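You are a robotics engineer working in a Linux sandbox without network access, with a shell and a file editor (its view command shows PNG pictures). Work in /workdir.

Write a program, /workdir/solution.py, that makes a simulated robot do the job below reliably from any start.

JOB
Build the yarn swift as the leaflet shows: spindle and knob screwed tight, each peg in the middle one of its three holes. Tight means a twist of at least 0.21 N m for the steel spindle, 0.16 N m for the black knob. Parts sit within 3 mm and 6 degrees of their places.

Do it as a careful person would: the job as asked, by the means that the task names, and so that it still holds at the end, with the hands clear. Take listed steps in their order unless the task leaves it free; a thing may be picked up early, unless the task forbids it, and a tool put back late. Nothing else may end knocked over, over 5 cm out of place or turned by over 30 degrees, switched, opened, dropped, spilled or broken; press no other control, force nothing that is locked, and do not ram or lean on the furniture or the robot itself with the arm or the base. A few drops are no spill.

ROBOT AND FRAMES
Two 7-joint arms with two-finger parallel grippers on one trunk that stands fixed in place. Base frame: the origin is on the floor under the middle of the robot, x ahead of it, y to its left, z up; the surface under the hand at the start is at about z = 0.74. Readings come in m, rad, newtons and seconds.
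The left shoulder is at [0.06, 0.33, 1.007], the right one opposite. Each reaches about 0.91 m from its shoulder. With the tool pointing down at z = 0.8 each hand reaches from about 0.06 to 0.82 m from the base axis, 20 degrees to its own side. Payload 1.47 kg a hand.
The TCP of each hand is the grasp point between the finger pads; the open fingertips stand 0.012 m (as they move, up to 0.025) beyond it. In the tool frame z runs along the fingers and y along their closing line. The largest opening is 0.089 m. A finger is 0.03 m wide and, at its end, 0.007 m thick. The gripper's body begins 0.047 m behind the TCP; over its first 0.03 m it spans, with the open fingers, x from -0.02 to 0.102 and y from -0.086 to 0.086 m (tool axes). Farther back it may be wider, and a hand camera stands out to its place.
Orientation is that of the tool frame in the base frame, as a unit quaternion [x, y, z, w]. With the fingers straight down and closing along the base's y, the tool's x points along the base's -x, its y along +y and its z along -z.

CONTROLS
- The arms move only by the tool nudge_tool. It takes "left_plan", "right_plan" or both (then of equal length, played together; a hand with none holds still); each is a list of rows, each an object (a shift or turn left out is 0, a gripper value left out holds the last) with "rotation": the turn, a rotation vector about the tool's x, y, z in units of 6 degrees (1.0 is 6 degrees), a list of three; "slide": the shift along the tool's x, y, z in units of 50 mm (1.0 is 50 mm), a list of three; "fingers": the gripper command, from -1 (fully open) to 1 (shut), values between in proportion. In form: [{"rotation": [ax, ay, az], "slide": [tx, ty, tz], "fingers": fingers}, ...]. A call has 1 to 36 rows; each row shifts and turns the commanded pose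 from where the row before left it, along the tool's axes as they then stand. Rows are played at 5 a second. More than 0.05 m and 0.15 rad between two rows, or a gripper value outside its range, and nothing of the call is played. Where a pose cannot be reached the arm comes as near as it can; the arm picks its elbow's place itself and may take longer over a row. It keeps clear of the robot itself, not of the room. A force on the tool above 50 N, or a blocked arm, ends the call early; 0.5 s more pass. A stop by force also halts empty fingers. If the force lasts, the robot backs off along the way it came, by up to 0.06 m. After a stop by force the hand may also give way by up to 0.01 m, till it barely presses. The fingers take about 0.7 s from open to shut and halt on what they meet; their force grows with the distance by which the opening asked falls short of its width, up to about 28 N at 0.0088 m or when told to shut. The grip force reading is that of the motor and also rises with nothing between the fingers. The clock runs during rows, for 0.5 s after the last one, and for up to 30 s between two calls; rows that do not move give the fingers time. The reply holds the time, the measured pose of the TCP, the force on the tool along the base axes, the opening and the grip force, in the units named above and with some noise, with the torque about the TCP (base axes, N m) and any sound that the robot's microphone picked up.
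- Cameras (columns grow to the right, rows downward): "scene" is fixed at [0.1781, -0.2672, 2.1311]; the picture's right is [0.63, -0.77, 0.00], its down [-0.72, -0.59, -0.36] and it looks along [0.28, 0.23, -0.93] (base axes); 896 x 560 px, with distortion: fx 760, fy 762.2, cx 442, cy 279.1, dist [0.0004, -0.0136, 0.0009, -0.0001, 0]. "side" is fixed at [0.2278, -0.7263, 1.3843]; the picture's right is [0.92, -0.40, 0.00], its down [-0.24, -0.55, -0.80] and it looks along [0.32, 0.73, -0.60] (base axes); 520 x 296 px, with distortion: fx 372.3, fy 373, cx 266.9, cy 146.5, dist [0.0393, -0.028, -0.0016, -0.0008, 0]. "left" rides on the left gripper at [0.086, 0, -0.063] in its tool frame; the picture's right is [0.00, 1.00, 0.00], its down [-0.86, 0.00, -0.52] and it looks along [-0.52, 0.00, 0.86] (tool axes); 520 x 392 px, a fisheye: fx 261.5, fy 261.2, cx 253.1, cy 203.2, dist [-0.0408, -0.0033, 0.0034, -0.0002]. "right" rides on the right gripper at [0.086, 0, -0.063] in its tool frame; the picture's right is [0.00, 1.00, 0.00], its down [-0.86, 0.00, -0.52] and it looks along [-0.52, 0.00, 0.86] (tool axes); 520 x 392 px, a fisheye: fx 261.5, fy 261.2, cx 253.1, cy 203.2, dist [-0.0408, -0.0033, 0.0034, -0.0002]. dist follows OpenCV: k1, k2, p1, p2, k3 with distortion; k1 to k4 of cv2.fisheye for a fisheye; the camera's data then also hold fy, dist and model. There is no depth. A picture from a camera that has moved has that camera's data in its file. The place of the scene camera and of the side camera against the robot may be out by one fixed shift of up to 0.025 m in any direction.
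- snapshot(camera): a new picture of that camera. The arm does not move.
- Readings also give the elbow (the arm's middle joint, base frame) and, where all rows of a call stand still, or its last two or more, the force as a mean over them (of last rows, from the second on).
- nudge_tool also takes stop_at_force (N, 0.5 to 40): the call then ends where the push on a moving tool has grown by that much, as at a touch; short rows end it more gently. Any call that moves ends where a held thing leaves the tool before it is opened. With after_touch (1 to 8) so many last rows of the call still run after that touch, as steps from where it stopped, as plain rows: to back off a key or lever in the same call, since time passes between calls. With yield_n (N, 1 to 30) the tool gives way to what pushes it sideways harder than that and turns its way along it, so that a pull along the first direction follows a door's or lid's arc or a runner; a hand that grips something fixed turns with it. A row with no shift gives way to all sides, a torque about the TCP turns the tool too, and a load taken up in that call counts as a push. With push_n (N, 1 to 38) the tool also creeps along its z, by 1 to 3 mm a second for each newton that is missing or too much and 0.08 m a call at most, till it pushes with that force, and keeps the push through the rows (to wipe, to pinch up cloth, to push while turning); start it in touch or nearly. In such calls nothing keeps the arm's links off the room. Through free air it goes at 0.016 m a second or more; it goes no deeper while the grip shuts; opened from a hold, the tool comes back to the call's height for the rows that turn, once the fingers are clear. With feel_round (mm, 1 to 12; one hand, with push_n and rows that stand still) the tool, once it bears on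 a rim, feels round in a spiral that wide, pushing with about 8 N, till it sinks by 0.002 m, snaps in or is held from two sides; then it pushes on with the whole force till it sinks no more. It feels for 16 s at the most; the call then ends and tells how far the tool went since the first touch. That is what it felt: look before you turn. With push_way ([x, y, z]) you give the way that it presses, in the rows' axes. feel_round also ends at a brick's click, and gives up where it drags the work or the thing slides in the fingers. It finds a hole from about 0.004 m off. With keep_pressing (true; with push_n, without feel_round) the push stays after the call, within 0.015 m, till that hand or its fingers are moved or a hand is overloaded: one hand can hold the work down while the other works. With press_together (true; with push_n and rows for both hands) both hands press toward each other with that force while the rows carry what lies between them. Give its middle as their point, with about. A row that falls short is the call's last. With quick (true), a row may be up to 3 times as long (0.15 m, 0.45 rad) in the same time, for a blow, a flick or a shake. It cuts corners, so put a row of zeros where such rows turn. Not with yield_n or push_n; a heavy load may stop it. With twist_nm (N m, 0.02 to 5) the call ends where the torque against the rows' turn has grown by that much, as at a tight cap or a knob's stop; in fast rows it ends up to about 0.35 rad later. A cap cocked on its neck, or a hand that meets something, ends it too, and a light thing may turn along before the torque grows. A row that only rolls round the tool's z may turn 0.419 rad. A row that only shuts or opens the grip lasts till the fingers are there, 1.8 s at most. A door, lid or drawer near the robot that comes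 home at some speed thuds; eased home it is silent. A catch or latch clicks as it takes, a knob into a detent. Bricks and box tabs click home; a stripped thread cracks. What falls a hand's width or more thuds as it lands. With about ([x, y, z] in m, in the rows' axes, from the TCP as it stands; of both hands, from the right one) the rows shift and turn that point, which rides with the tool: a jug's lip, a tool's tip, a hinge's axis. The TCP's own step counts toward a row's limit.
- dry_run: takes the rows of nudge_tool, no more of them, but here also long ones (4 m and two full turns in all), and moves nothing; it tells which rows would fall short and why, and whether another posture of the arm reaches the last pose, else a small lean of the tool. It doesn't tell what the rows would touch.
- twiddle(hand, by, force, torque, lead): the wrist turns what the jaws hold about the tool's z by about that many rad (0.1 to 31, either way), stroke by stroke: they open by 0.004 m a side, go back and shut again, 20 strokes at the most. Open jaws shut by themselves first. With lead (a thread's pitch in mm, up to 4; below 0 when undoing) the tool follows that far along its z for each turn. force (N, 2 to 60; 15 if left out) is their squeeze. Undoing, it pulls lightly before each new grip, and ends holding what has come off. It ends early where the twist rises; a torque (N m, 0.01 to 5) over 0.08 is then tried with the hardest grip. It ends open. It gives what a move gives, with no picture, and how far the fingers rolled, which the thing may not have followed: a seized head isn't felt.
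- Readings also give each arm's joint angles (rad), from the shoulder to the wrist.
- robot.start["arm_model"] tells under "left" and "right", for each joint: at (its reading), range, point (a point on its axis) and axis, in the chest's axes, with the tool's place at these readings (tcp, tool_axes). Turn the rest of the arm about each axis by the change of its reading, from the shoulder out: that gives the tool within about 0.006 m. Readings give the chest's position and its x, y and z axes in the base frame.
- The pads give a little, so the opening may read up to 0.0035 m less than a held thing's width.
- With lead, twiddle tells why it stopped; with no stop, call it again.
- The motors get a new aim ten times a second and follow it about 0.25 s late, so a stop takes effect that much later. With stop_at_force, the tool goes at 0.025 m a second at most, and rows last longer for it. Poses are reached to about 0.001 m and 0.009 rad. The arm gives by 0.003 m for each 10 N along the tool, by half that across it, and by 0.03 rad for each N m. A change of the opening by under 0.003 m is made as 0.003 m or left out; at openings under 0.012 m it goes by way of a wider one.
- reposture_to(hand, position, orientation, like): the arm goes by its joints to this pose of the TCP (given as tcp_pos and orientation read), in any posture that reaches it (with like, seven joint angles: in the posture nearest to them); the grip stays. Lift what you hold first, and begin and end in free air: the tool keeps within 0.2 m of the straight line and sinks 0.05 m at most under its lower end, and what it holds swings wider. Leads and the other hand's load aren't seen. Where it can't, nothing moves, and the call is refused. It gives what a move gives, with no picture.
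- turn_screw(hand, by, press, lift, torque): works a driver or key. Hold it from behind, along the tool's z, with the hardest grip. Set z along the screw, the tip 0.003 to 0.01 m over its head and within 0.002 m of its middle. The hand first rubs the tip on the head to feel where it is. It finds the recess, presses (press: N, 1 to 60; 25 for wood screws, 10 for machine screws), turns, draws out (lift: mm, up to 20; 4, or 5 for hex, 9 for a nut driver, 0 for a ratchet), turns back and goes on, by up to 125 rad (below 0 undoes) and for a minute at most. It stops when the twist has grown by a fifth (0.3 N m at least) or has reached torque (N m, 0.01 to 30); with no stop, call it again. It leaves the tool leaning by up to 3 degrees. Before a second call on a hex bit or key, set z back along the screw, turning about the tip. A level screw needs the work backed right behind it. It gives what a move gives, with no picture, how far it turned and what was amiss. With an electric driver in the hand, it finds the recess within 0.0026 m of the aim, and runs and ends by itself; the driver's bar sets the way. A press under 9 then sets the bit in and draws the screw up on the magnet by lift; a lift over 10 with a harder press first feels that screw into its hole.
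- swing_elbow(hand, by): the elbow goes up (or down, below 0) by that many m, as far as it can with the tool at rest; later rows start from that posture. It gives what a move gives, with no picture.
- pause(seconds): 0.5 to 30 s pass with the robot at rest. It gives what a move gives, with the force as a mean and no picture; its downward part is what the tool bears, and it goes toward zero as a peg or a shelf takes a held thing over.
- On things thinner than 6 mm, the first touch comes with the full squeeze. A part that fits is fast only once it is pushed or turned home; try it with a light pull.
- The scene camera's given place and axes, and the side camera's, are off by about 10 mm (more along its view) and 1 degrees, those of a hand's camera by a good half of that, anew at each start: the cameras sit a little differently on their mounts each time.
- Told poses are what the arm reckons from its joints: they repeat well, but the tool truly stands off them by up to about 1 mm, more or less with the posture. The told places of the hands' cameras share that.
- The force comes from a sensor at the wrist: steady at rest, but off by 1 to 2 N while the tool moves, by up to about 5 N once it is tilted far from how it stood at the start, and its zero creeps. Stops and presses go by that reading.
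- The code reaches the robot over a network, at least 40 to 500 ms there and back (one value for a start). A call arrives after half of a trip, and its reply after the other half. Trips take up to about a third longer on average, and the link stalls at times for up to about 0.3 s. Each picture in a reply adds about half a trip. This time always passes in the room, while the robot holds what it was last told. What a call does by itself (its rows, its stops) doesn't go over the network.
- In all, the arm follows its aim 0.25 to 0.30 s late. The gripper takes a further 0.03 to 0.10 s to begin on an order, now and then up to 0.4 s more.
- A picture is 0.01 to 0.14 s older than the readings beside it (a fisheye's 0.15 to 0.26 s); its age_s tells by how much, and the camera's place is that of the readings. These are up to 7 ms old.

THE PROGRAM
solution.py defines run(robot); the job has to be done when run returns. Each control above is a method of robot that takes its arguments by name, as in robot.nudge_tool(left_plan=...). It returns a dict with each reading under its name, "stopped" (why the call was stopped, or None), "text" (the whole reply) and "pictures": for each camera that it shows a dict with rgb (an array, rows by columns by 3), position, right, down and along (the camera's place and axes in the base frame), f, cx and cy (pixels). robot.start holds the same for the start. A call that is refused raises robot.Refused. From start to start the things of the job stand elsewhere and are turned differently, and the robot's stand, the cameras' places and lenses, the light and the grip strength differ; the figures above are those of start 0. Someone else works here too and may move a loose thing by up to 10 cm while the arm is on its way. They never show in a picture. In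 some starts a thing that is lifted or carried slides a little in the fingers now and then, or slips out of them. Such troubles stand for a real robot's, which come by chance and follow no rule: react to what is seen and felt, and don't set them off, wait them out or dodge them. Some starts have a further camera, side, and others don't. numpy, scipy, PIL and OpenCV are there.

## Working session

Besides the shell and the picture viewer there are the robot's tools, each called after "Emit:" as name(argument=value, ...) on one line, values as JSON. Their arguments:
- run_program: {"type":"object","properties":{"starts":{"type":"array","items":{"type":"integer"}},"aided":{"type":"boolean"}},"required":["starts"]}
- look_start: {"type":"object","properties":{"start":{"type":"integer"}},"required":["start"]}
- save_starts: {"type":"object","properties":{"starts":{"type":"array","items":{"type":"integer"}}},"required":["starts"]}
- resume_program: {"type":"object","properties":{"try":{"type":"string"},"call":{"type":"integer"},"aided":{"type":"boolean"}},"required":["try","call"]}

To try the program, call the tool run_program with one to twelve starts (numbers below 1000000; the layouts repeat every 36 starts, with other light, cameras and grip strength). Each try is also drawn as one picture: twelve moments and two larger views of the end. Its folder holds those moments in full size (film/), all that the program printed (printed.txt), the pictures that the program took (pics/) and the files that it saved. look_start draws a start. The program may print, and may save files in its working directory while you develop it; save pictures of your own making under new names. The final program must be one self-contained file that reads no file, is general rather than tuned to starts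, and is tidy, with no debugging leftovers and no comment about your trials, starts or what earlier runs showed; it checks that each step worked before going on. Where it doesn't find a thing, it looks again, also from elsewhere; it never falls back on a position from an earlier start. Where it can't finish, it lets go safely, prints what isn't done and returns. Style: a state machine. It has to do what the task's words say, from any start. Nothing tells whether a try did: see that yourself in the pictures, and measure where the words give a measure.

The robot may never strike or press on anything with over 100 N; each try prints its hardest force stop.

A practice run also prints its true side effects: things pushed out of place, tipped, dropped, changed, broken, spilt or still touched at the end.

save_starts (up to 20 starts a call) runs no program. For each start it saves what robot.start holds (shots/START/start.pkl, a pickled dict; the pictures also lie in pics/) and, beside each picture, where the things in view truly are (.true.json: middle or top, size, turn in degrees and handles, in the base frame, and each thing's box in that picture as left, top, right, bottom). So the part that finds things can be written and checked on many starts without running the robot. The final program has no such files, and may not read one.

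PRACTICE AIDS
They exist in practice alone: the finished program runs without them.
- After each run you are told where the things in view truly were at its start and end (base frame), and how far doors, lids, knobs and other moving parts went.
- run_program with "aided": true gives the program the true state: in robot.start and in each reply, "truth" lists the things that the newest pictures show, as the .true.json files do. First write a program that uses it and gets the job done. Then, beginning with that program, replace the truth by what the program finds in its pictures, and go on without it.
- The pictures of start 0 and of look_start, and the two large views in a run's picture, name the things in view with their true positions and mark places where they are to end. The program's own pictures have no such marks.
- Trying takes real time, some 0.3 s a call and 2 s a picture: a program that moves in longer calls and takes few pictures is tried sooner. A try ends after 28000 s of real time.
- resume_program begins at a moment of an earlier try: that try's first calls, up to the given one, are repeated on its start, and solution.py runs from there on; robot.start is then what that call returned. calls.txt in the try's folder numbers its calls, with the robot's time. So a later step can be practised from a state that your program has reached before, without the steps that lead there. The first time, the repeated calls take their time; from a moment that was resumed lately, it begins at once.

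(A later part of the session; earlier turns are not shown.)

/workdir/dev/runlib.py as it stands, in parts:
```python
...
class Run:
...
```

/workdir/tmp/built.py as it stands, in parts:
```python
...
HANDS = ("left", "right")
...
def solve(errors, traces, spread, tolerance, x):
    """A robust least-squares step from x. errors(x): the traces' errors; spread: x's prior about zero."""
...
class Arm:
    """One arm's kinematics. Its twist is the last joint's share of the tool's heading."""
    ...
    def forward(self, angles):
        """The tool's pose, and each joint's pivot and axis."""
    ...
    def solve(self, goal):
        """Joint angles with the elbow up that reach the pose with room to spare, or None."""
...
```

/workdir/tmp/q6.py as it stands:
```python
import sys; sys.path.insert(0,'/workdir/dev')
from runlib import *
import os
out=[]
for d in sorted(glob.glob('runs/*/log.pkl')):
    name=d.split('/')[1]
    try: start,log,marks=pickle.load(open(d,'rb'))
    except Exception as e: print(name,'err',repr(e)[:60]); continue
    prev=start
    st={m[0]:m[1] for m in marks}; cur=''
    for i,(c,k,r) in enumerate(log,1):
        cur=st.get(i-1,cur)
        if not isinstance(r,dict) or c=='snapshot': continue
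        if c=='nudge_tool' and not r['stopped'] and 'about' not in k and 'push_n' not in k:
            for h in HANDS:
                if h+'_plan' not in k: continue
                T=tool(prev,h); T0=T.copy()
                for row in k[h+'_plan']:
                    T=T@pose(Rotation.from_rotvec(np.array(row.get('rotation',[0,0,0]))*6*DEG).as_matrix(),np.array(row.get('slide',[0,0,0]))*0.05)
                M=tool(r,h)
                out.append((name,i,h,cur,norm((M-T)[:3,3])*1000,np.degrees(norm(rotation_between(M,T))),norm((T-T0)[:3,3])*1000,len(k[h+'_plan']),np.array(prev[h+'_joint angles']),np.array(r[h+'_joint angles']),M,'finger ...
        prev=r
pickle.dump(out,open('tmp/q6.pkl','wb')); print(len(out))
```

```bash
cd /workdir && sed -i "s#for d in sorted(glob.glob('runs/\*/log.pkl')):#for d in [d for d in sorted(glob.glob('runs/*/log.pkl')) if int(d[5:8])>=20]:#; s#st={m\[0\]:m\[1\] for m in marks}#st={m[0]:str(m[1]) for m in marks if not isinstance(m,dict)}#" tmp/q6.py && time python3 tmp/q6.py && cat > tmp/q7.py <<'E'
import pickle,numpy as np
o=pickle.load(open('tmp/q6.pkl','rb'))
q6=np.array([x[9][5] for x in o]); e=np.array([x[4] for x in o]); a=np.array([x[5] for x in o]); L=np.array([x[6] for x in o])
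q2=np.array([x[9][1] for x in o]); q4=np.array([x[9][3] for x in o])
print(len(o), len({x[0] for x in o}))
for nm,q,edges in (('q6',q6,[-2,-.5,-.2,0,.1,.2,.3,.4,.5,.6,.8,1,1.5,2,2.5,3.2]),('q4',q4,[-.1,.2,.3,.4,.5,.7,1,1.5,2,2.5,2.8,3,3.2]),('q2',q2,[-2.1,-1,-.5,-.2,-.05,.05,.2,.5,1,1.5,2.1])):
    for lo,hi in zip(edges,edges[1:]):
        m=(q>=lo)&(q<hi)
        if m.any(): print(nm,lo,hi,m.sum(),'err mm p50 %.1f p95 %.1f max %.1f'%tuple(np.percentile(e[m],[50,95,100])),'deg p50 %.1f p95 %.1f max %.1f'%tuple(np.percentile(a[m],[50,95,100])))
for x in o:
    if x[9][5]<0.35: print(x[0],x[1],x[2],x[3],'err %.1f %.1f len %.0f rows %d'%x[4:8],x[8][5],x[9].round(2))
E
python3 tmp/q7.py | head -150
```

```text
24047
24047 95
q6 -2 -0.5 178 err mm p50 0.8 p95 7.2 max 126.3 deg p50 0.3 p95 0.6 max 23.1
q6 -0.5 -0.2 209 err mm p50 0.7 p95 2.0 max 2.8 deg p50 0.2 p95 0.7 max 0.9
q6 -0.2 0 171 err mm p50 0.7 p95 1.8 max 2.5 deg p50 0.3 p95 0.6 max 1.0
q6 0 0.1 136 err mm p50 0.7 p95 2.0 max 3.0 deg p50 0.2 p95 0.5 max 0.8
q6 0.1 0.2 134 err mm p50 0.7 p95 1.8 max 2.8 deg p50 0.2 p95 0.5 max 0.8
q6 0.2 0.3 216 err mm p50 0.8 p95 1.8 max 3.7 deg p50 0.2 p95 0.6 max 1.0
q6 0.3 0.4 404 err mm p50 0.5 p95 1.4 max 3.4 deg p50 0.2 p95 0.5 max 1.0
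q6 0.4 0.5 611 err mm p50 0.5 p95 1.3 max 4.4 deg p50 0.2 p95 0.5 max 0.8
q6 0.5 0.6 832 err mm p50 0.6 p95 1.6 max 4.2 deg p50 0.2 p95 0.5 max 1.0
q6 0.6 0.8 3310 err mm p50 0.6 p95 2.2 max 13.6 deg p50 0.2 p95 0.5 max 1.6
q6 0.8 1 10880 err mm p50 0.7 p95 6.9 max 12.8 deg p50 0.3 p95 0.6 max 1.1
q6 1 1.5 6733 err mm p50 0.8 p95 2.6 max 598.9 deg p50 0.3 p95 0.5 max 88.5
q6 1.5 2 232 err mm p50 0.8 p95 159.9 max 601.2 deg p50 0.2 p95 9.5 max 35.4
q6 2 2.5 1 err mm p50 1.0 p95 1.0 max 1.0 deg p50 0.3 p95 0.3 max 0.3
q4 0.3 0.4 32 err mm p50 48.9 p95 157.7 max 170.6 deg p50 0.3 p95 6.2 max 7.7
q4 0.4 0.5 32 err mm p50 51.4 p95 172.9 max 173.3 deg p50 0.2 p95 5.2 max 23.1
q4 0.5 0.7 30 err mm p50 0.7 p95 2.1 max 49.8 deg p50 0.3 p95 0.5 max 0.6
q4 0.7 1 180 err mm p50 0.7 p95 2.1 max 5.0 deg p50 0.2 p95 0.5 max 0.6
q4 1 1.5 1957 err mm p50 0.6 p95 2.6 max 601.2 deg p50 0.2 p95 0.5 max 88.5
q4 1.5 2 10483 err mm p50 0.7 p95 6.0 max 543.7 deg p50 0.3 p95 0.6 max 35.4
q4 2 2.5 9985 err mm p50 0.8 p95 6.6 max 14.4 deg p50 0.3 p95 0.6 max 1.6
q4 2.5 2.8 1060 err mm p50 0.6 p95 1.5 max 4.4 deg p50 0.2 p95 0.5 max 1.0
q4 2.8 3 285 err mm p50 0.6 p95 1.5 max 2.4 deg p50 0.2 p95 0.5 max 0.6
q4 3 3.2 3 err mm p50 1.4 p95 3.4 max 3.7 deg p50 0.3 p95 0.3 max 0.3
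q2 -2.1 -1 157 err mm p50 0.8 p95 61.5 max 100.9 deg p50 0.3 p95 0.6 max 17.4
q2 -1 -0.5 962 err mm p50 0.9 p95 2.7 max 598.9 deg p50 0.3 p95 0.6 max 41.8
q2 -0.5 -0.2 1736 err mm p50 0.9 p95 2.4 max 4.4 deg p50 0.3 p95 0.5 max 0.8
q2 -0.2 -0.05 601 err mm p50 0.7 p95 1.7 max 237.1 deg p50 0.2 p95 0.5 max 1.5
q2 -0.05 0.05 1001 err mm p50 0.7 p95 1.9 max 13.6 deg p50 0.2 p95 0.5 max 1.6
q2 0.05 0.2 3555 err mm p50 0.7 p95 6.8 max 276.0 deg p50 0.3 p95 0.5 max 33.4
q2 0.2 0.5 10446 err mm p50 0.7 p95 6.7 max 545.2 deg p50 0.3 p95 0.6 max 35.4
q2 0.5 1 5184 err mm p50 0.7 p95 2.9 max 601.2 deg p50 0.2 p95 0.5 max 88.5
q2 1 1.5 405 err mm p50 0.7 p95 60.1 max 183.0 deg p50 0.2 p95 0.6 max 36.2
020_start0 4 left MOUNT err 0.5 0.2 len 2 rows 2 0.668 [ 0.15  0.01  0.44  2.38  0.12  0.31 -0.21]
020_start0 5 left MOUNT err 0.3 0.1 len 13 rows 3 0.311 [ 0.15  0.05  0.44  2.4   0.1   0.26 -0.2 ]
020_start0 7 left MOUNT err 0.3 0.1 len 4 rows 1 0.216 [ 0.16  0.07  0.44  2.41  0.08  0.23 -0.18]
020_start0 9 left MOUNT err 0.1 0.0 len 4 rows 1 0.218 [ 0.16  0.07  0.44  2.4   0.08  0.23 -0.18]
020_start0 11 left MOUNT err 0.3 0.0 len 4 rows 1 0.215 [ 0.16  0.07  0.44  2.41  0.08  0.23 -0.19]
020_start0 13 left MOUNT err 0.2 0.1 len 4 rows 1 0.236 [ 0.16  0.07  0.44  2.4   0.09  0.25 -0.19]
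020_start0 15 left MOUNT err 0.4 0.0 len 4 rows 1 0.216 [ 0.16  0.07  0.44  2.41  0.08  0.23 -0.19]
020_start0 17 left MOUNT err 0.2 0.0 len 4 rows 1 0.22 [ 0.16  0.08  0.44  2.4   0.07  0.23 -0.18]
020_start0 19 left MOUNT err 0.5 0.0 len 4 rows 1 0.227 [ 0.16  0.06  0.44  2.41  0.08  0.24 -0.18]
020_start0 21 left MOUNT err 0.1 0.0 len 4 rows 1 0.218 [ 0.16  0.08  0.44  2.4   0.07  0.23 -0.18]
020_start0 23 left MOUNT err 0.4 0.1 len 4 rows 1 0.215 [ 0.16  0.07  0.44  2.41  0.09  0.23 -0.2 ]
020_start0 25 left MOUNT err 0.3 0.0 len 4 rows 1 0.218 [ 0.16  0.08  0.44  2.4   0.08  0.23 -0.19]
020_start0 27 left MOUNT err 0.1 0.0 len 4 rows 1 0.227 [ 0.16  0.07  0.43  2.4   0.06  0.24 -0.17]
025_start1 73 right HAND_OVER err 0.9 0.3 len 484 rows 19 1.316 [ 0.73 -0.12  0.23  2.49  1.74  0.08 -1.78]
025_start1 76 right HAND_OVER err 0.6 0.1 len 66 rows 17 0.084 [ 0.74  0.15  0.21  2.25  2.18  0.07 -2.28]
025_start1 77 right HAND_OVER err 0.5 0.1 len 1 rows 3 0.068 [ 0.74  0.16  0.2   2.25  2.19  0.07 -2.29]
025_start1 78 right HAND_OVER err 0.8 0.4 len 1 rows 3 0.07 [ 0.75  0.16  0.2   2.25  2.19  0.06 -2.29]
025_start1 79 right HAND_OVER err 0.9 0.4 len 1 rows 3 0.059 [ 0.74  0.16  0.22  2.25  2.15  0.06 -2.24]
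025_start1 80 right HAND_OVER err 0.4 0.3 len 0 rows 1 0.065 [ 0.74  0.16  0.22  2.25  2.16  0.06 -2.25]
025_start2 91 right HAND_OVER err 0.7 0.3 len 477 rows 19 1.319 [ 0.37 -0.2   0.56  2.51  1.91  0.18 -1.92]
025_start2 94 right HAND_OVER err 0.6 0.5 len 62 rows 18 0.178 [ 0.45  0.11  0.55  2.27  2.05 -0.02 -2.13]
025_start2 95 right HAND_OVER err 0.8 0.1 len 1 rows 3 -0.021 [ 0.44  0.11  0.56  2.27  2.01 -0.01 -2.09]
025_start2 96 right HAND_OVER err 0.9 0.1 len 1 rows 3 -0.014 [ 0.44  0.1   0.56  2.28  2.01 -0.01 -2.09]
025_start2 97 right HAND_OVER err 0.7 0.2 len 1 rows 3 -0.012 [ 0.44  0.11  0.55  2.27  2.02 -0.01 -2.1 ]
025_start2 98 right HAND_OVER err 0.9 0.6 len 0 rows 1 -0.012 [ 0.45  0.11  0.55  2.26  2.05 -0.02 -2.14]
025_start2 183 right FETCH err 1.3 0.2 len 55 rows 15 0.44 [ 0.42  0.08  0.46  2.69 -0.2   0.24  0.29]
025_start2 184 right FETCH err 0.6 0.2 len 1 rows 3 0.241 [ 0.42  0.08  0.46  2.68 -0.21  0.24  0.3 ]
025_start2 185 right FETCH err 0.1 0.3 len 0 rows 1 0.239 [ 0.42  0.08  0.46  2.68 -0.21  0.24  0.3 ]
025_start2 186 right FETCH err 1.3 0.2 len 30 rows 4 0.239 [ 0.42 -0.04  0.5   2.68 -0.    0.35  0.14]
025_start2 188 left HAND_OVER err 1.5 0.2 len 484 rows 19 1.304 [ 1.21 -0.12 -0.22  2.47  1.8   0.02 -1.86]
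025_start2 191 left HAND_OVER err 0.6 0.6 len 69 rows 16 0.024 [ 1.18  0.16 -0.25  2.28  2.07  0.14 -2.13]
025_start2 192 left HAND_OVER err 0.3 0.2 len 1 rows 3 0.14 [ 1.19  0.16 -0.26  2.27  2.13  0.14 -2.18]
025_start2 193 left HAND_OVER err 0.3 0.5 len 0 rows 1 0.136 [ 1.19  0.16 -0.26  2.28  2.12  0.15 -2.18]
025_start2 223 left TIGHTEN err 0.4 0.2 len 514 rows 20 1.323 [-1.15 -0.5   2.    2.35  0.47  0.01  0.27]
025_start2 225 left TIGHTEN err 1.5 0.2 len 93 rows 22 0.014 [-1.55 -0.62  2.45  2.33  0.46 -0.23  0.33]
025_start2 226 left TIGHTEN err 0.3 0.6 len 2 rows 3 -0.227 [-1.57 -0.62  2.47  2.33  0.45 -0.25  0.32]
025_start2 229 left TIGHTEN err 0.6 0.2 len 0 rows 1 -0.253 [-1.57 -0.62  2.47  2.33  0.45 -0.25  0.32]
025_start2 261 left TIGHTEN err 0.9 0.2 len 60 rows 8 -0.431 [-2.07 -0.3   2.76  2.42 -0.22 -0.27  0.32]
025_start2 262 left TIGHTEN err 0.4 0.2 len 34 rows 9 -0.269 [-1.21 -0.44  1.99  2.37 -0.04 -0.    0.68]
025_start2 264 left TIGHTEN err 1.0 0.2 len 93 rows 22 -0.005 [-1.52 -0.64  2.32  2.35 -0.01 -0.24  0.75]
025_start2 265 left TIGHTEN err 0.7 0.3 len 1 rows 3 -0.237 [-1.53 -0.63  2.33  2.36 -0.02 -0.24  0.75]
025_start2 268 left TIGHTEN err 0.4 0.0 len 0 rows 1 -0.244 [-1.53 -0.63  2.33  2.36 -0.02 -0.24  0.75]
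025_start2 276 left TIGHTEN err 0.3 0.5 len 60 rows 9 -0.297 [-1.46 -0.44  2.22  2.39 -0.1  -0.15  0.64]
025_start3 75 right HAND_OVER err 0.7 0.2 len 484 rows 19 1.307 [ 1.11 -0.11 -0.13  2.48  1.8   0.04 -1.86]
025_start3 78 right HAND_OVER err 0.8 0.3 len 66 rows 16 0.04 [ 1.07  0.14 -0.14  2.27  2.22  0.12 -2.28]
025_start3 79 right HAND_OVER err 0.6 0.3 len 1 rows 3 0.119 [ 1.08  0.14 -0.14  2.27  2.22  0.12 -2.29]
025_start3 80 right HAND_OVER err 0.6 0.3 len 1 rows 3 0.115 [ 1.07  0.14 -0.13  2.27  2.2   0.12 -2.27]
025_start3 81 right HAND_OVER err 0.7 0.1 len 1 rows 3 0.124 [ 1.07  0.14 -0.14  2.27  2.22  0.12 -2.29]
025_start3 82 right HAND_OVER err 0.1 0.1 len 0 rows 1 0.117 [ 1.07  0.14 -0.14  2.27  2.22  0.12 -2.29]
025_start3 113 right TIGHTEN err 0.5 0.2 len 454 rows 22 1.429 [ 2.32 -0.56 -1.85  2.38 -0.37  0.09 -0.48]
025_start3 115 right TIGHTEN err 1.1 0.3 len 99 rows 23 0.086 [ 2.71 -0.66 -2.31  2.37 -0.39 -0.18 -0.53]
025_start3 116 right TIGHTEN err 0.8 0.2 len 1 rows 3 -0.178 [ 2.7  -0.67 -2.3   2.37 -0.4  -0.17 -0.54]
025_start3 119 right TIGHTEN err 0.1 0.0 len 0 rows 1 -0.171 [ 2.7  -0.67 -2.3   2.37 -0.4  -0.17 -0.54]
025_start3 136 right TIGHTEN err 0.7 0.0 len 60 rows 8 -0.335 [ 2.7  -0.42 -2.22  2.45 -0.24 -0.18 -0.36]
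025_start3 264 left TIGHTEN err 0.8 0.3 len 100 rows 24 0.501 [-0.54  0.64  0.95  2.31  0.88  0.2  -2.04]
025_start3 265 left TIGHTEN err 0.1 0.1 len 0 rows 1 0.202 [-0.54  0.64  0.95  2.31  0.88  0.2  -2.05]
025_start3 324 left TIGHTEN err 1.1 0.6 len 100 rows 24 0.471 [-1.12 -0.82  2.12  2.28  0.46  0.25  0.96]
025_start3 325 left TIGHTEN err 1.0 0.4 len 1 rows 3 0.25 [-1.12 -0.83  2.13  2.28  0.45  0.25  0.96]
025_start3 326 left TIGHTEN err 0.4 0.3 len 0 rows 1 0.248 [-1.12 -0.83  2.13  2.28  0.46  0.25  0.96]
025_start4 74 left HAND_OVER err 1.7 0.5 len 281 rows 18 1.082 [-1.05  1.1   1.26  2.57 -0.55  0.12 -1.08]
025_start4 83 left HAND_OVER err 0.4 0.1 len 65 rows 9 0.119 [-1.34  1.14  1.44  2.62 -0.52  0.34 -1.11]
025_start4 114 left TIGHTEN err 0.5 0.4 len 99 rows 23 0.41 [-1.81 -0.56  2.48  2.11 -1.12  0.19  1.92]
025_start4 117 left TIGHTEN err 0.3 0.0 len 0 rows 1 0.192 [-1.81 -0.56  2.48  2.11 -1.12  0.19  1.92]
025_start4 149 left TIGHTEN err 1.2 0.0 len 60 rows 8 -0.36 [-1.84 -0.39  2.4   2.2  -1.2  -0.03  1.58]
025_start4 152 left TIGHTEN err 1.2 0.2 len 99 rows 23 0.401 [-1.78 -0.56  2.45  2.12 -1.1   0.16  1.9 ]
025_start4 153 left TIGHTEN err 0.8 0.2 len 1 rows 3 0.164 [-1.78 -0.57  2.45  2.11 -1.1   0.16  1.9 ]
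025_start4 156 left TIGHTEN err 0.4 0.4 len 0 rows 1 0.161 [-1.77 -0.57  2.44  2.11 -1.1   0.16  1.9 ]
025_start4 188 left TIGHTEN err 1.5 0.4 len 60 rows 9 -0.429 [-1.5  -0.78  1.9   1.97 -1.78 -0.44  2.44]
025_start4 189 left TIGHTEN err 1.9 0.5 len 41 rows 8 -0.436 [-1.47 -1.53  1.29  1.71 -1.6  -1.15  3.07]
025_start4 191 left TIGHTEN err 99.7 0.3 len 100 rows 23 -1.154 [-1.47 -1.53  1.29  1.71 -1.6  -1.15  3.07]
025_start4 192 left TIGHTEN err 0.5 0.4 len 100 rows 6 -1.154 [-1.43 -1.66  1.44  1.79 -1.45 -1.02  3.05]
025_start4 195 left TIGHTEN err 0.2 0.0 len 0 rows 1 -1.021 [-1.43 -1.66  1.44  1.79 -1.45 -1.02  3.05]
025_start4 227 left TIGHTEN err 1.3 0.4 len 60 rows 9 -1.105 [-1.45 -1.56  1.38  1.96 -1.24 -1.16  2.48]
025_start4 228 left TIGHTEN err 2.9 0.8 len 40 rows 9 -1.161 [-1.51 -1.65  1.18  1.71 -1.48 -1.27  3.06]
025_start4 230 left TIGHTEN err 100.9 0.6 len 98 rows 23 -1.272 [-1.48 -1.55  1.27  1.72 -1.58 -1.17  3.06]
025_start4 231 left TIGHTEN err 0.8 0.4 len 101 rows 6 -1.169 [-1.43 -1.68  1.42  1.79 -1.44 -1.04  3.05]
025_start4 234 left TIGHTEN err 0.8 0.2 len 0 rows 1 -1.044 [-1.43 -1.68  1.42  1.79 -1.44 -1.04  3.05]
025_start4 266 left TIGHTEN err 0.6 0.2 len 60 rows 9 -1.1 [-1.45 -1.55  1.39  1.96 -1.25 -1.16  2.47]
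025_start4 267 left TIGHTEN err 0.8 0.2 len 40 rows 9 -1.157 [-1.48 -1.55  1.26  1.71 -1.58 -1.18  3.06]
025_start4 269 left TIGHTEN err 1.0 0.2 len 100 rows 23 -1.175 [-1.42 -1.64  1.46  1.8  -1.46 -1.    3.02]
025_start4 270 left TIGHTEN err 0.3 0.5 len 1 rows 3 -1.005 [-1.42 -1.63  1.46  1.82 -1.44 -1.    3.01]
025_start4 273 left TIGHTEN err 0.2 0.1 len 0 rows 1 -1.0 [-1.42 -1.63  1.46  1.82 -1.44 -1.    3.01]
025_start4 305 left TIGHTEN err 0.8 0.5 len 60 rows 9 -1.101 [-1.46 -1.53  1.4   1.97 -1.24 -1.16  2.46]
025_start4 306 left TIGHTEN err 0.9 0.4 len 40 rows 8 -1.157 [-1.47 -1.55  1.27  1.73 -1.57 -1.16  3.04]
025_start4 308 left TIGHTEN err 0.9 0.4 len 100 rows 23 -1.161 [-1.43 -1.67  1.43  1.8  -1.43 -1.04  3.02]
025_start4 309 left TIGHTEN err 0.6 0.4 len 1 rows 3 -1.04 [-1.42 -1.67  1.43  1.81 -1.42 -1.03  3.02]
025_start4 312 left TIGHTEN err 0.3 0.0 len 0 rows 1 -1.028 [-1.42 -1.67  1.43  1.81 -1.42 -1.03  3.02]
025_start4 344 left TIGHTEN err 1.2 0.0 len 60 rows 9 -1.094 [-1.45 -1.56  1.39  1.97 -1.24 -1.16  2.47]
025_start4 345 left TIGHTEN err 1.0 0.5 len 40 rows 8 -1.159 [-1.47 -1.55  1.27  1.74 -1.56 -1.17  3.02]
025_start4 347 left TIGHTEN err 0.5 0.4 len 100 rows 23 -1.166 [-1.43 -1.67  1.43  1.8  -1.43 -1.04  3.02]
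025_start4 350 left TIGHTEN err 0.2 0.1 len 0 rows 1 -1.037 [-1.43 -1.67  1.43  1.8  -1.42 -1.04  3.02]
025_start4 361 left TIGHTEN err 0.6 0.5 len 60 rows 9 -1.018 [-1.44 -1.56  1.37  1.85 -1.44 -1.09  2.83]
025_start4 362 left TIGHTEN err 2.5 0.2 len 518 rows 16 -1.091 [-2.26 -0.73  1.28  1.89 -2.45 -1.52  2.36]
025_start4 470 left TURN_ARMS err 0.7 0.3 len 456 rows 19 -1.52 [-1.56 -1.13  1.6   1.63 -2.   -1.52  2.88]
025_start4 472 left TURN_ARMS err 0.5 0.4 len 55 rows 15 -1.524 [-1.56 -1.2   1.66  1.7  -1.94 -1.44  2.85]
025_start4 473 left TURN_ARMS err 0.1 0.0 len 0 rows 1 -1.435 [-1.56 -1.2   1.66  1.7  -1.94 -1.44  2.85]
025_start4 475 left TURN_ARMS err 0.3 0.1 len 60 rows 8 -1.461 [-1.56 -1.17  1.58  1.56 -1.97 -1.56  3.05]
025_start4 477 left TIGHTEN err 1.3 0.3 len 472 rows 15 -1.564 [-2.26 -0.68  1.32  1.87 -2.48 -1.49  2.4 ]
025_start4 483 left TIGHTEN err 88.0 0.1 len 501 rows 20 -1.492 [-2.11 -1.1   1.76  1.03 -2.07 -1.66  3.06]
025_start4 484 left TIGHTEN err 69.7 0.6 len 78 rows 3 -1.662 [-2.09 -1.08  1.75  1.04 -2.08 -1.66  3.05]
025_start4 541 left TIGHTEN err 0.8 0.3 len 110 rows 14 0.923 [ 1.04  0.06 -0.33  2.42  1.87  0.13 -2.  ]
025_start4 587 left RECOVER err 0.9 0.0 len 60 rows 9 0.375 [ 1.1   0.17 -0.44  2.39  2.11  0.22 -2.23]
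025_start4 663 left TIGHTEN err 0.4 0.4 len 110 rows 14 0.925 [ 2.32 -0.36 -1.7   2.66  0.35 -0.26 -0.77]
025_start4 665 left TIGHTEN err 0.7 0.2 len 98 rows 23 -0.264 [ 2.77 -0.7  -2.18  2.6   0.32 -0.59 -0.94]
025_start4 666 left TIGHTEN err 0.2 0.0 len 0 rows 1 -0.586 [ 2.77 -0.7  -2.18  2.6   0.32 -0.59 -0.94]
025_start4 708 left RECOVER err 0.6 0.0 len 60 rows 8 -0.586 [ 2.58 -0.47 -1.96  2.65  0.35 -0.4  -0.84]
025_start4 783 left TIGHTEN err 0.8 0.1 len 110 rows 14 1.038 [ 2.19 -0.61 -1.83  2.41 -1.84  0.12  1.04]
025_start4 1056 left TIGHTEN err 1.1 0.0 len 60 rows 8 0.377 [ 2.25 -0.8  -1.89  2.4  -2.07  0.26  1.13]
025_start5 84 left HAND_OVER err 0.7 0.3 len 434 rows 23 0.579 [-0.75  0.67  1.46  2.77  0.5  -0.52 -1.15]
025_start5 93 left HAND_OVER err 1.2 0.2 len 65 rows 9 -0.515 [-1.21  0.68  2.    2.83  1.05 -0.38 -1.56]
025_start5 120 left TIGHTEN err 0.8 0.1 len 603 rows 23 1.395 [-1.79 -0.5   2.53  2.   -0.49  0.11  1.  ]
025_start5 122 left TIGHTEN err 1.0 0.2 len 88 rows 21 0.112 [-1.76 -0.74  2.48  1.99 -0.44 -0.08  1.09]
025_start5 123 left TIGHTEN err 0.9 0.3 len 1 rows 3 -0.077 [-1.76 -0.74  2.48  1.99 -0.44 -0.08  1.08]
025_start5 126 left TIGHTEN err 0.4 0.0 len 0 rows 1 -0.082 [-1.76 -0.74  2.48  1.99 -0.44 -0.08  1.08]
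025_start5 158 left TIGHTEN err 0.5 0.4 len 60 rows 9 -0.248 [-2.28 -0.49  2.96  2.03 -0.73 -0.09  0.79]
025_start7 116 left TIGHTEN err 0.9 0.2 len 578 rows 22 1.319 [-1.44 -0.55  2.27  2.14  0.43  0.03  0.22]
real	0m11.725s
user	0m8.719s
sys	0m2.259s
Traceback (most recent call last):
  File "/workdir/tmp/q7.py", line 11, in <module>
    if x[9][5]<0.35: print(x[0],x[1],x[2],x[3],'err %.1f %.1f len %.0f rows %d'%x[4:8],x[8][5],x[9].round(2))
                     ~~~~~^^^^^^^^^^^^^^^^^^^^^^^^^^^^^^^^^^^^^^^^^^^^^^^^^^^^^^^^^^^^^^^^^^^^^^^^^^^^^^^^^^^
BrokenPipeError: [Errno 32] Broken pipe
```

```bash
cd /workdir && cat > tmp/q8.py <<'E'
import sys; sys.path.insert(0,'/workdir/dev')
from runlib import *
o=pickle.load(open('tmp/q6.pkl','rb'))
R=Run('043_start100'); arms={h:Arm(R.start,h) for h in HANDS}
def sv(h,q):
    T,p,a=arms[h].forward(np.array(q)); J=np.vstack([np.cross(a,T[:3,3]-p).T,0.3*a.T]); return np.linalg.svd(J)[1][-1]
for q in ([0.667,-0.086,-0.194,2.627,-0.319,-0.03,0.278],[0.508,-0.037,-0.094,2.604,-0.553,-0.079,0.49],[0.508,0.016,-0.068,2.616,-0.588,-0.099,0.529]):
    T=arms['right'].forward(np.array(q))[0]; u=arms['right'].solve(T); print('case',sv('right',q),u.round(2),sv('right',u))
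o=[x for x in o if int(x[0][:3])>=29]
s=np.array([sv(x[2],x[9]) for x in o]); e=np.array([x[4] for x in o]); L=np.array([x[6] for x in o])
ed=[0,.005,.01,.015,.02,.03,.04,.05,.06,.08,.1,.2,1]
for lo,hi in zip(ed,ed[1:]):
    m=(s>=lo)&(s<hi)
    if m.any(): print(lo,hi,m.sum(),'err p50 %.1f p95 %.1f max %.1f'%tuple(np.percentile(e[m],[50,95,100])))
for k in np.argsort(s)[:45]:
    x=o[k]; u=arms[x[2]].solve(x[10]); print('%.4f'%s[k],x[0],x[1],x[2],x[3],'err %.1f %.1f len %.0f rows %d'%x[4:8],x[9].round(2),None if u is None else (u.round(2)[[1,5]],round(sv(x[2],u),3)))
E
python3 tmp/q8.py
```

```text
case 0.018170199140021766 [ 0.48 -0.09  0.03  2.64 -0.08 -0.03  0.09] 0.01756470387323368
case 0.009349647862718817 [ 0.3  -0.04  0.16  2.63 -0.28 -0.09  0.27] 0.008157621749460981Traceback (most recent call last):
  File "/workdir/tmp/q8.py", line 8, in <module>
    T=arms['right'].forward(np.array(q))[0]; u=arms['right'].solve(T); print('case',sv('right',q),u.round(2),sv('right',u))
                                                                                                  ^^^^^^^
AttributeError: 'NoneType' object has no attribute 'round'
```

```bash
cd /workdir && sed -i "s/print('case',sv('right',q),u.round(2),sv('right',u))/print('case',sv('right',q),None if u is None else (u.round(2),sv('right',u)))/" tmp/q8.py && python3 tmp/q8.py
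```

```text
case 0.018170199140021766 (array([ 0.48, -0.09,  0.03,  2.64, -0.08, -0.03,  0.09]), np.float64(0.01756470387323368))
case 0.009349647862718817 (array([ 0.3 , -0.04,  0.16,  2.63, -0.28, -0.09,  0.27]), np.float64(0.008157621749460981))
case 0.005727980217263555 None
0 0.005 36 err p50 49.9 p95 131.5 max 147.7
0.005 0.01 18 err p50 56.8 p95 150.6 max 151.8
0.01 0.015 1 err p50 0.7 p95 0.7 max 0.7
0.015 0.02 35 err p50 0.6 p95 1.7 max 49.8
0.02 0.03 123 err p50 0.7 p95 2.0 max 3.0
0.03 0.04 137 err p50 0.8 p95 2.1 max 2.8
0.04 0.05 167 err p50 0.7 p95 1.6 max 2.7
0.05 0.06 321 err p50 0.7 p95 2.1 max 7.8
0.06 0.08 1311 err p50 0.6 p95 2.2 max 9.7
0.08 0.1 3596 err p50 0.7 p95 2.8 max 109.2
0.1 0.2 14080 err p50 0.8 p95 6.7 max 12.8
0.0006 029_start20 199 right RECOVER err 50.0 0.1 len 60 rows 8 [ 0.38  1.18  0.25  0.4  -0.23  1.57 -0.81] (array([1.09, 1.49]), np.float64(0.015))
0.0008 031_start35 135 left RECOVER err 59.2 0.0 len 60 rows 8 [-0.11  1.2   0.1   0.39  0.15  1.44  2.  ] (array([1.13, 1.39]), np.float64(0.012))
0.0009 029_start20 197 right FETCH err 62.0 1.3 len 573 rows 23 [ 0.37  1.22  0.32  0.39 -0.3   1.55 -0.8 ] (array([1.14, 1.48]), np.float64(0.012))
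0.0010 029_start20 237 right FETCH err 50.5 1.2 len 572 rows 23 [ 0.42  1.22  0.05  0.41 -0.04  1.52 -0.85] (array([1.15, 1.46]), np.float64(0.013))
0.0012 031_start35 88 left RECOVER err 59.0 0.1 len 60 rows 8 [-0.14  1.19  0.24  0.41  0.01  1.43  2.03] (array([1.12, 1.39]), np.float64(0.012))
0.0013 031_start35 133 left SEARCH err 0.4 0.3 len 8 rows 6 [-0.11  1.2   0.09  0.39  0.15  1.45  2.  ] (array([1.13, 1.39]), np.float64(0.011))
0.0014 031_start35 163 left RECOVER err 60.0 0.0 len 60 rows 9 [-0.13  1.2   0.21  0.39  0.03  1.44  2.03] (array([1.13, 1.39]), np.float64(0.012))
0.0014 031_start35 161 left SEARCH err 0.8 0.3 len 8 rows 6 [-0.13  1.2   0.21  0.39  0.03  1.44  2.03] (array([1.13, 1.39]), np.float64(0.012))
0.0014 031_start35 116 left SEARCH err 1.1 0.4 len 449 rows 20 [ 0.03  1.23 -0.7   0.39  0.9   1.52  1.88] (array([1.1 , 1.35]), np.float64(0.017))
0.0015 029_start20 249 right RECOVER err 51.0 0.0 len 60 rows 8 [ 0.43  1.18  0.    0.42 -0.    1.54 -0.09] (array([1.13, 1.49]), np.float64(0.011))
0.0019 029_start20 229 right RECOVER err 44.1 0.1 len 60 rows 8 [ 0.43  1.18  0.01  0.42 -0.01  1.55 -0.09] (array([1.12, 1.49]), np.float64(0.013))
0.0022 029_start20 287 right FETCH err 50.9 1.2 len 572 rows 23 [ 0.43  1.21  0.    0.42 -0.    1.51 -0.86] (array([1.15, 1.47]), np.float64(0.012))
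0.0024 033_start69 530 left FETCH err 100.3 23.1 len 275 rows 15 [ 0.01  1.28  1.2   0.47  2.02 -1.67 -3.05] (array([0.37, 0.99]), np.float64(0.11))
0.0025 029_start20 219 right RECOVER err 44.9 0.0 len 60 rows 8 [ 0.43  1.2   0.01  0.38 -0.01  1.57 -0.86] (array([1.12, 1.5 ]), np.float64(0.011))
0.0025 029_start20 258 right FETCH err 147.7 0.7 len 159 rows 6 [ 0.43  1.22  0.02  0.38 -0.03  1.54 -0.86] (array([1.14, 1.47]), np.float64(0.012))
0.0026 031_start35 124 left RECOVER err 60.1 0.0 len 60 rows 8 [ 0.02  1.22 -0.63  0.4   0.84  1.51  1.87] (array([1.12, 1.38]), np.float64(0.014))
0.0026 031_start35 122 left SEARCH err 2.1 0.5 len 8 rows 6 [ 0.02  1.22 -0.63  0.4   0.84  1.51  1.87] (array([1.12, 1.38]), np.float64(0.014))
0.0026 031_start35 173 left SEARCH err 1.6 0.2 len 448 rows 20 [-0.14  1.21  0.22  0.37  0.04  1.45  2.02] (array([1.12, 1.38]), np.float64(0.013))
0.0029 031_start35 78 left RECOVER err 45.4 0.0 len 60 rows 8 [-0.15  1.16  0.27  0.43 -0.01  1.44  2.04] (array([1.11, 1.41]), np.float64(0.011))
0.0031 029_start20 279 right RECOVER err 49.7 0.3 len 60 rows 8 [ 0.44  1.16  0.01  0.43 -0.01  1.54 -0.35] (array([1.09, 1.47]), np.float64(0.016))
0.0031 029_start20 259 right RECOVER err 51.7 0.0 len 60 rows 8 [ 0.43  1.18  0.02  0.43 -0.02  1.53 -0.86] (array([1.12, 1.49]), np.float64(0.012))
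0.0031 029_start20 277 right FETCH err 49.2 0.4 len 572 rows 23 [ 0.44  1.21  0.02  0.43 -0.02  1.51 -0.34] (array([1.16, 1.46]), np.float64(0.012))
0.0032 029_start20 269 right RECOVER err 49.9 0.1 len 60 rows 9 [ 0.42  1.2   0.07  0.37 -0.06  1.57 -0.08] (array([1.11, 1.49]), np.float64(0.013))
0.0032 031_start35 181 left GIVE_UP err 60.1 0.0 len 60 rows 8 [-0.13  1.18  0.15  0.43  0.1   1.42  2.  ] (array([1.13, 1.38]), np.float64(0.012))
0.0032 031_start35 179 left SEARCH err 0.3 0.2 len 8 rows 6 [-0.13  1.18  0.15  0.43  0.1   1.42  2.  ] (array([1.13, 1.38]), np.float64(0.012))
0.0032 029_start20 217 right FETCH err 50.0 0.8 len 572 rows 23 [ 0.43  1.24  0.02  0.37 -0.02  1.54 -0.86] (array([1.15, 1.46]), np.float64(0.013))
0.0033 031_start35 137 left SEARCH err 2.4 0.6 len 449 rows 20 [-0.12  1.21  0.18  0.37  0.07  1.45  2.01] (array([1.13, 1.39]), np.float64(0.011))
0.0035 031_start35 145 left RECOVER err 60.0 0.0 len 60 rows 9 [-0.12  1.21  0.13  0.36  0.12  1.46  2.  ] (array([1.13, 1.39]), np.float64(0.012))
0.0035 031_start35 143 left SEARCH err 2.1 0.3 len 8 rows 6 [-0.12  1.21  0.13  0.36  0.12  1.46  2.01] (array([1.13, 1.39]), np.float64(0.012))
0.0035 029_start20 227 right FETCH err 48.9 0.6 len 572 rows 23 [ 0.43  1.24  0.02  0.36 -0.02  1.54 -0.08] (array([1.16, 1.46]), np.float64(0.012))
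0.0035 029_start20 257 right FETCH err 50.6 1.2 len 572 rows 23 [ 0.42  1.2   0.03  0.44 -0.02  1.5  -0.86] (array([1.13, 1.44]), np.float64(0.016))
0.0037 029_start20 289 right GIVE_UP err 47.7 0.2 len 60 rows 9 [ 0.43  1.21 -0.    0.36  0.    1.57 -0.86] (array([1.12, 1.49]), np.float64(0.013))
0.0039 031_start35 155 left SEARCH err 2.1 0.3 len 449 rows 20 [-0.13  1.22  0.19  0.36  0.06  1.45  2.02] (array([1.12, 1.38]), np.float64(0.013))
0.0039 031_start35 86 left SEARCH err 2.1 0.2 len 8 rows 6 [-0.14  1.22  0.24  0.36  0.01  1.46  2.03] (array([1.12, 1.39]), np.float64(0.012))
0.0040 029_start20 268 right FETCH err 147.1 0.3 len 158 rows 6 [ 0.41  1.18  0.07  0.44 -0.06  1.52 -0.08] (array([1.13, 1.47]), np.float64(0.014))
0.0044 033_start69 531 left FETCH err 126.3 0.2 len 137 rows 5 [-0.    1.25  1.18  0.49  2.05 -1.67 -3.04] (array([0.35, 1.01]), np.float64(0.11))
0.0053 029_start20 248 right FETCH err 147.7 0.2 len 157 rows 6 [ 0.43  1.23  0.01  0.35 -0.01  1.55 -0.08] (array([1.13, 1.47]), np.float64(0.013))
0.0054 031_start35 106 left RECOVER err 60.0 0.0 len 60 rows 9 [-0.13  1.23  0.22  0.35  0.02  1.46  2.03] (array([1.12, 1.38]), np.float64(0.014))
0.0057 029_start20 247 right FETCH err 52.4 0.4 len 572 rows 23 [ 0.43  1.19  0.01  0.46 -0.01  1.49 -0.08] (array([1.14, 1.45]), np.float64(0.014))
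0.0059 029_start20 288 right FETCH err 149.4 0.2 len 158 rows 6 [ 0.43  1.18 -0.    0.46  0.    1.51 -0.86] (array([1.13, 1.47]), np.float64(0.014))
0.0066 031_start35 127 left SEARCH err 1.0 0.1 len 448 rows 20 [-0.1   1.23  0.06  0.33  0.18  1.47  2.  ] (array([1.12, 1.38]), np.float64(0.012))
0.0068 029_start20 218 right FETCH err 150.4 0.1 len 159 rows 6 [ 0.43  1.17  0.01  0.47 -0.01  1.5  -0.86] (array([1.12, 1.46]), np.float64(0.016))
0.0068 029_start20 228 right FETCH err 151.8 0.2 len 161 rows 6 [ 0.43  1.17  0.01  0.47 -0.01  1.5  -0.09] (array([1.12, 1.45]), np.float64(0.016))
0.0068 031_start35 104 left SEARCH err 1.5 0.3 len 8 rows 6 [-0.13  1.23  0.22  0.33  0.02  1.47  2.03] (array([1.12, 1.38]), np.float64(0.013))
0.0071 031_start35 80 left SEARCH err 3.8 0.5 len 449 rows 20 [-0.17  1.16  0.3   0.47 -0.04  1.4   2.04] (array([1.13, 1.39]), np.float64(0.012))
```

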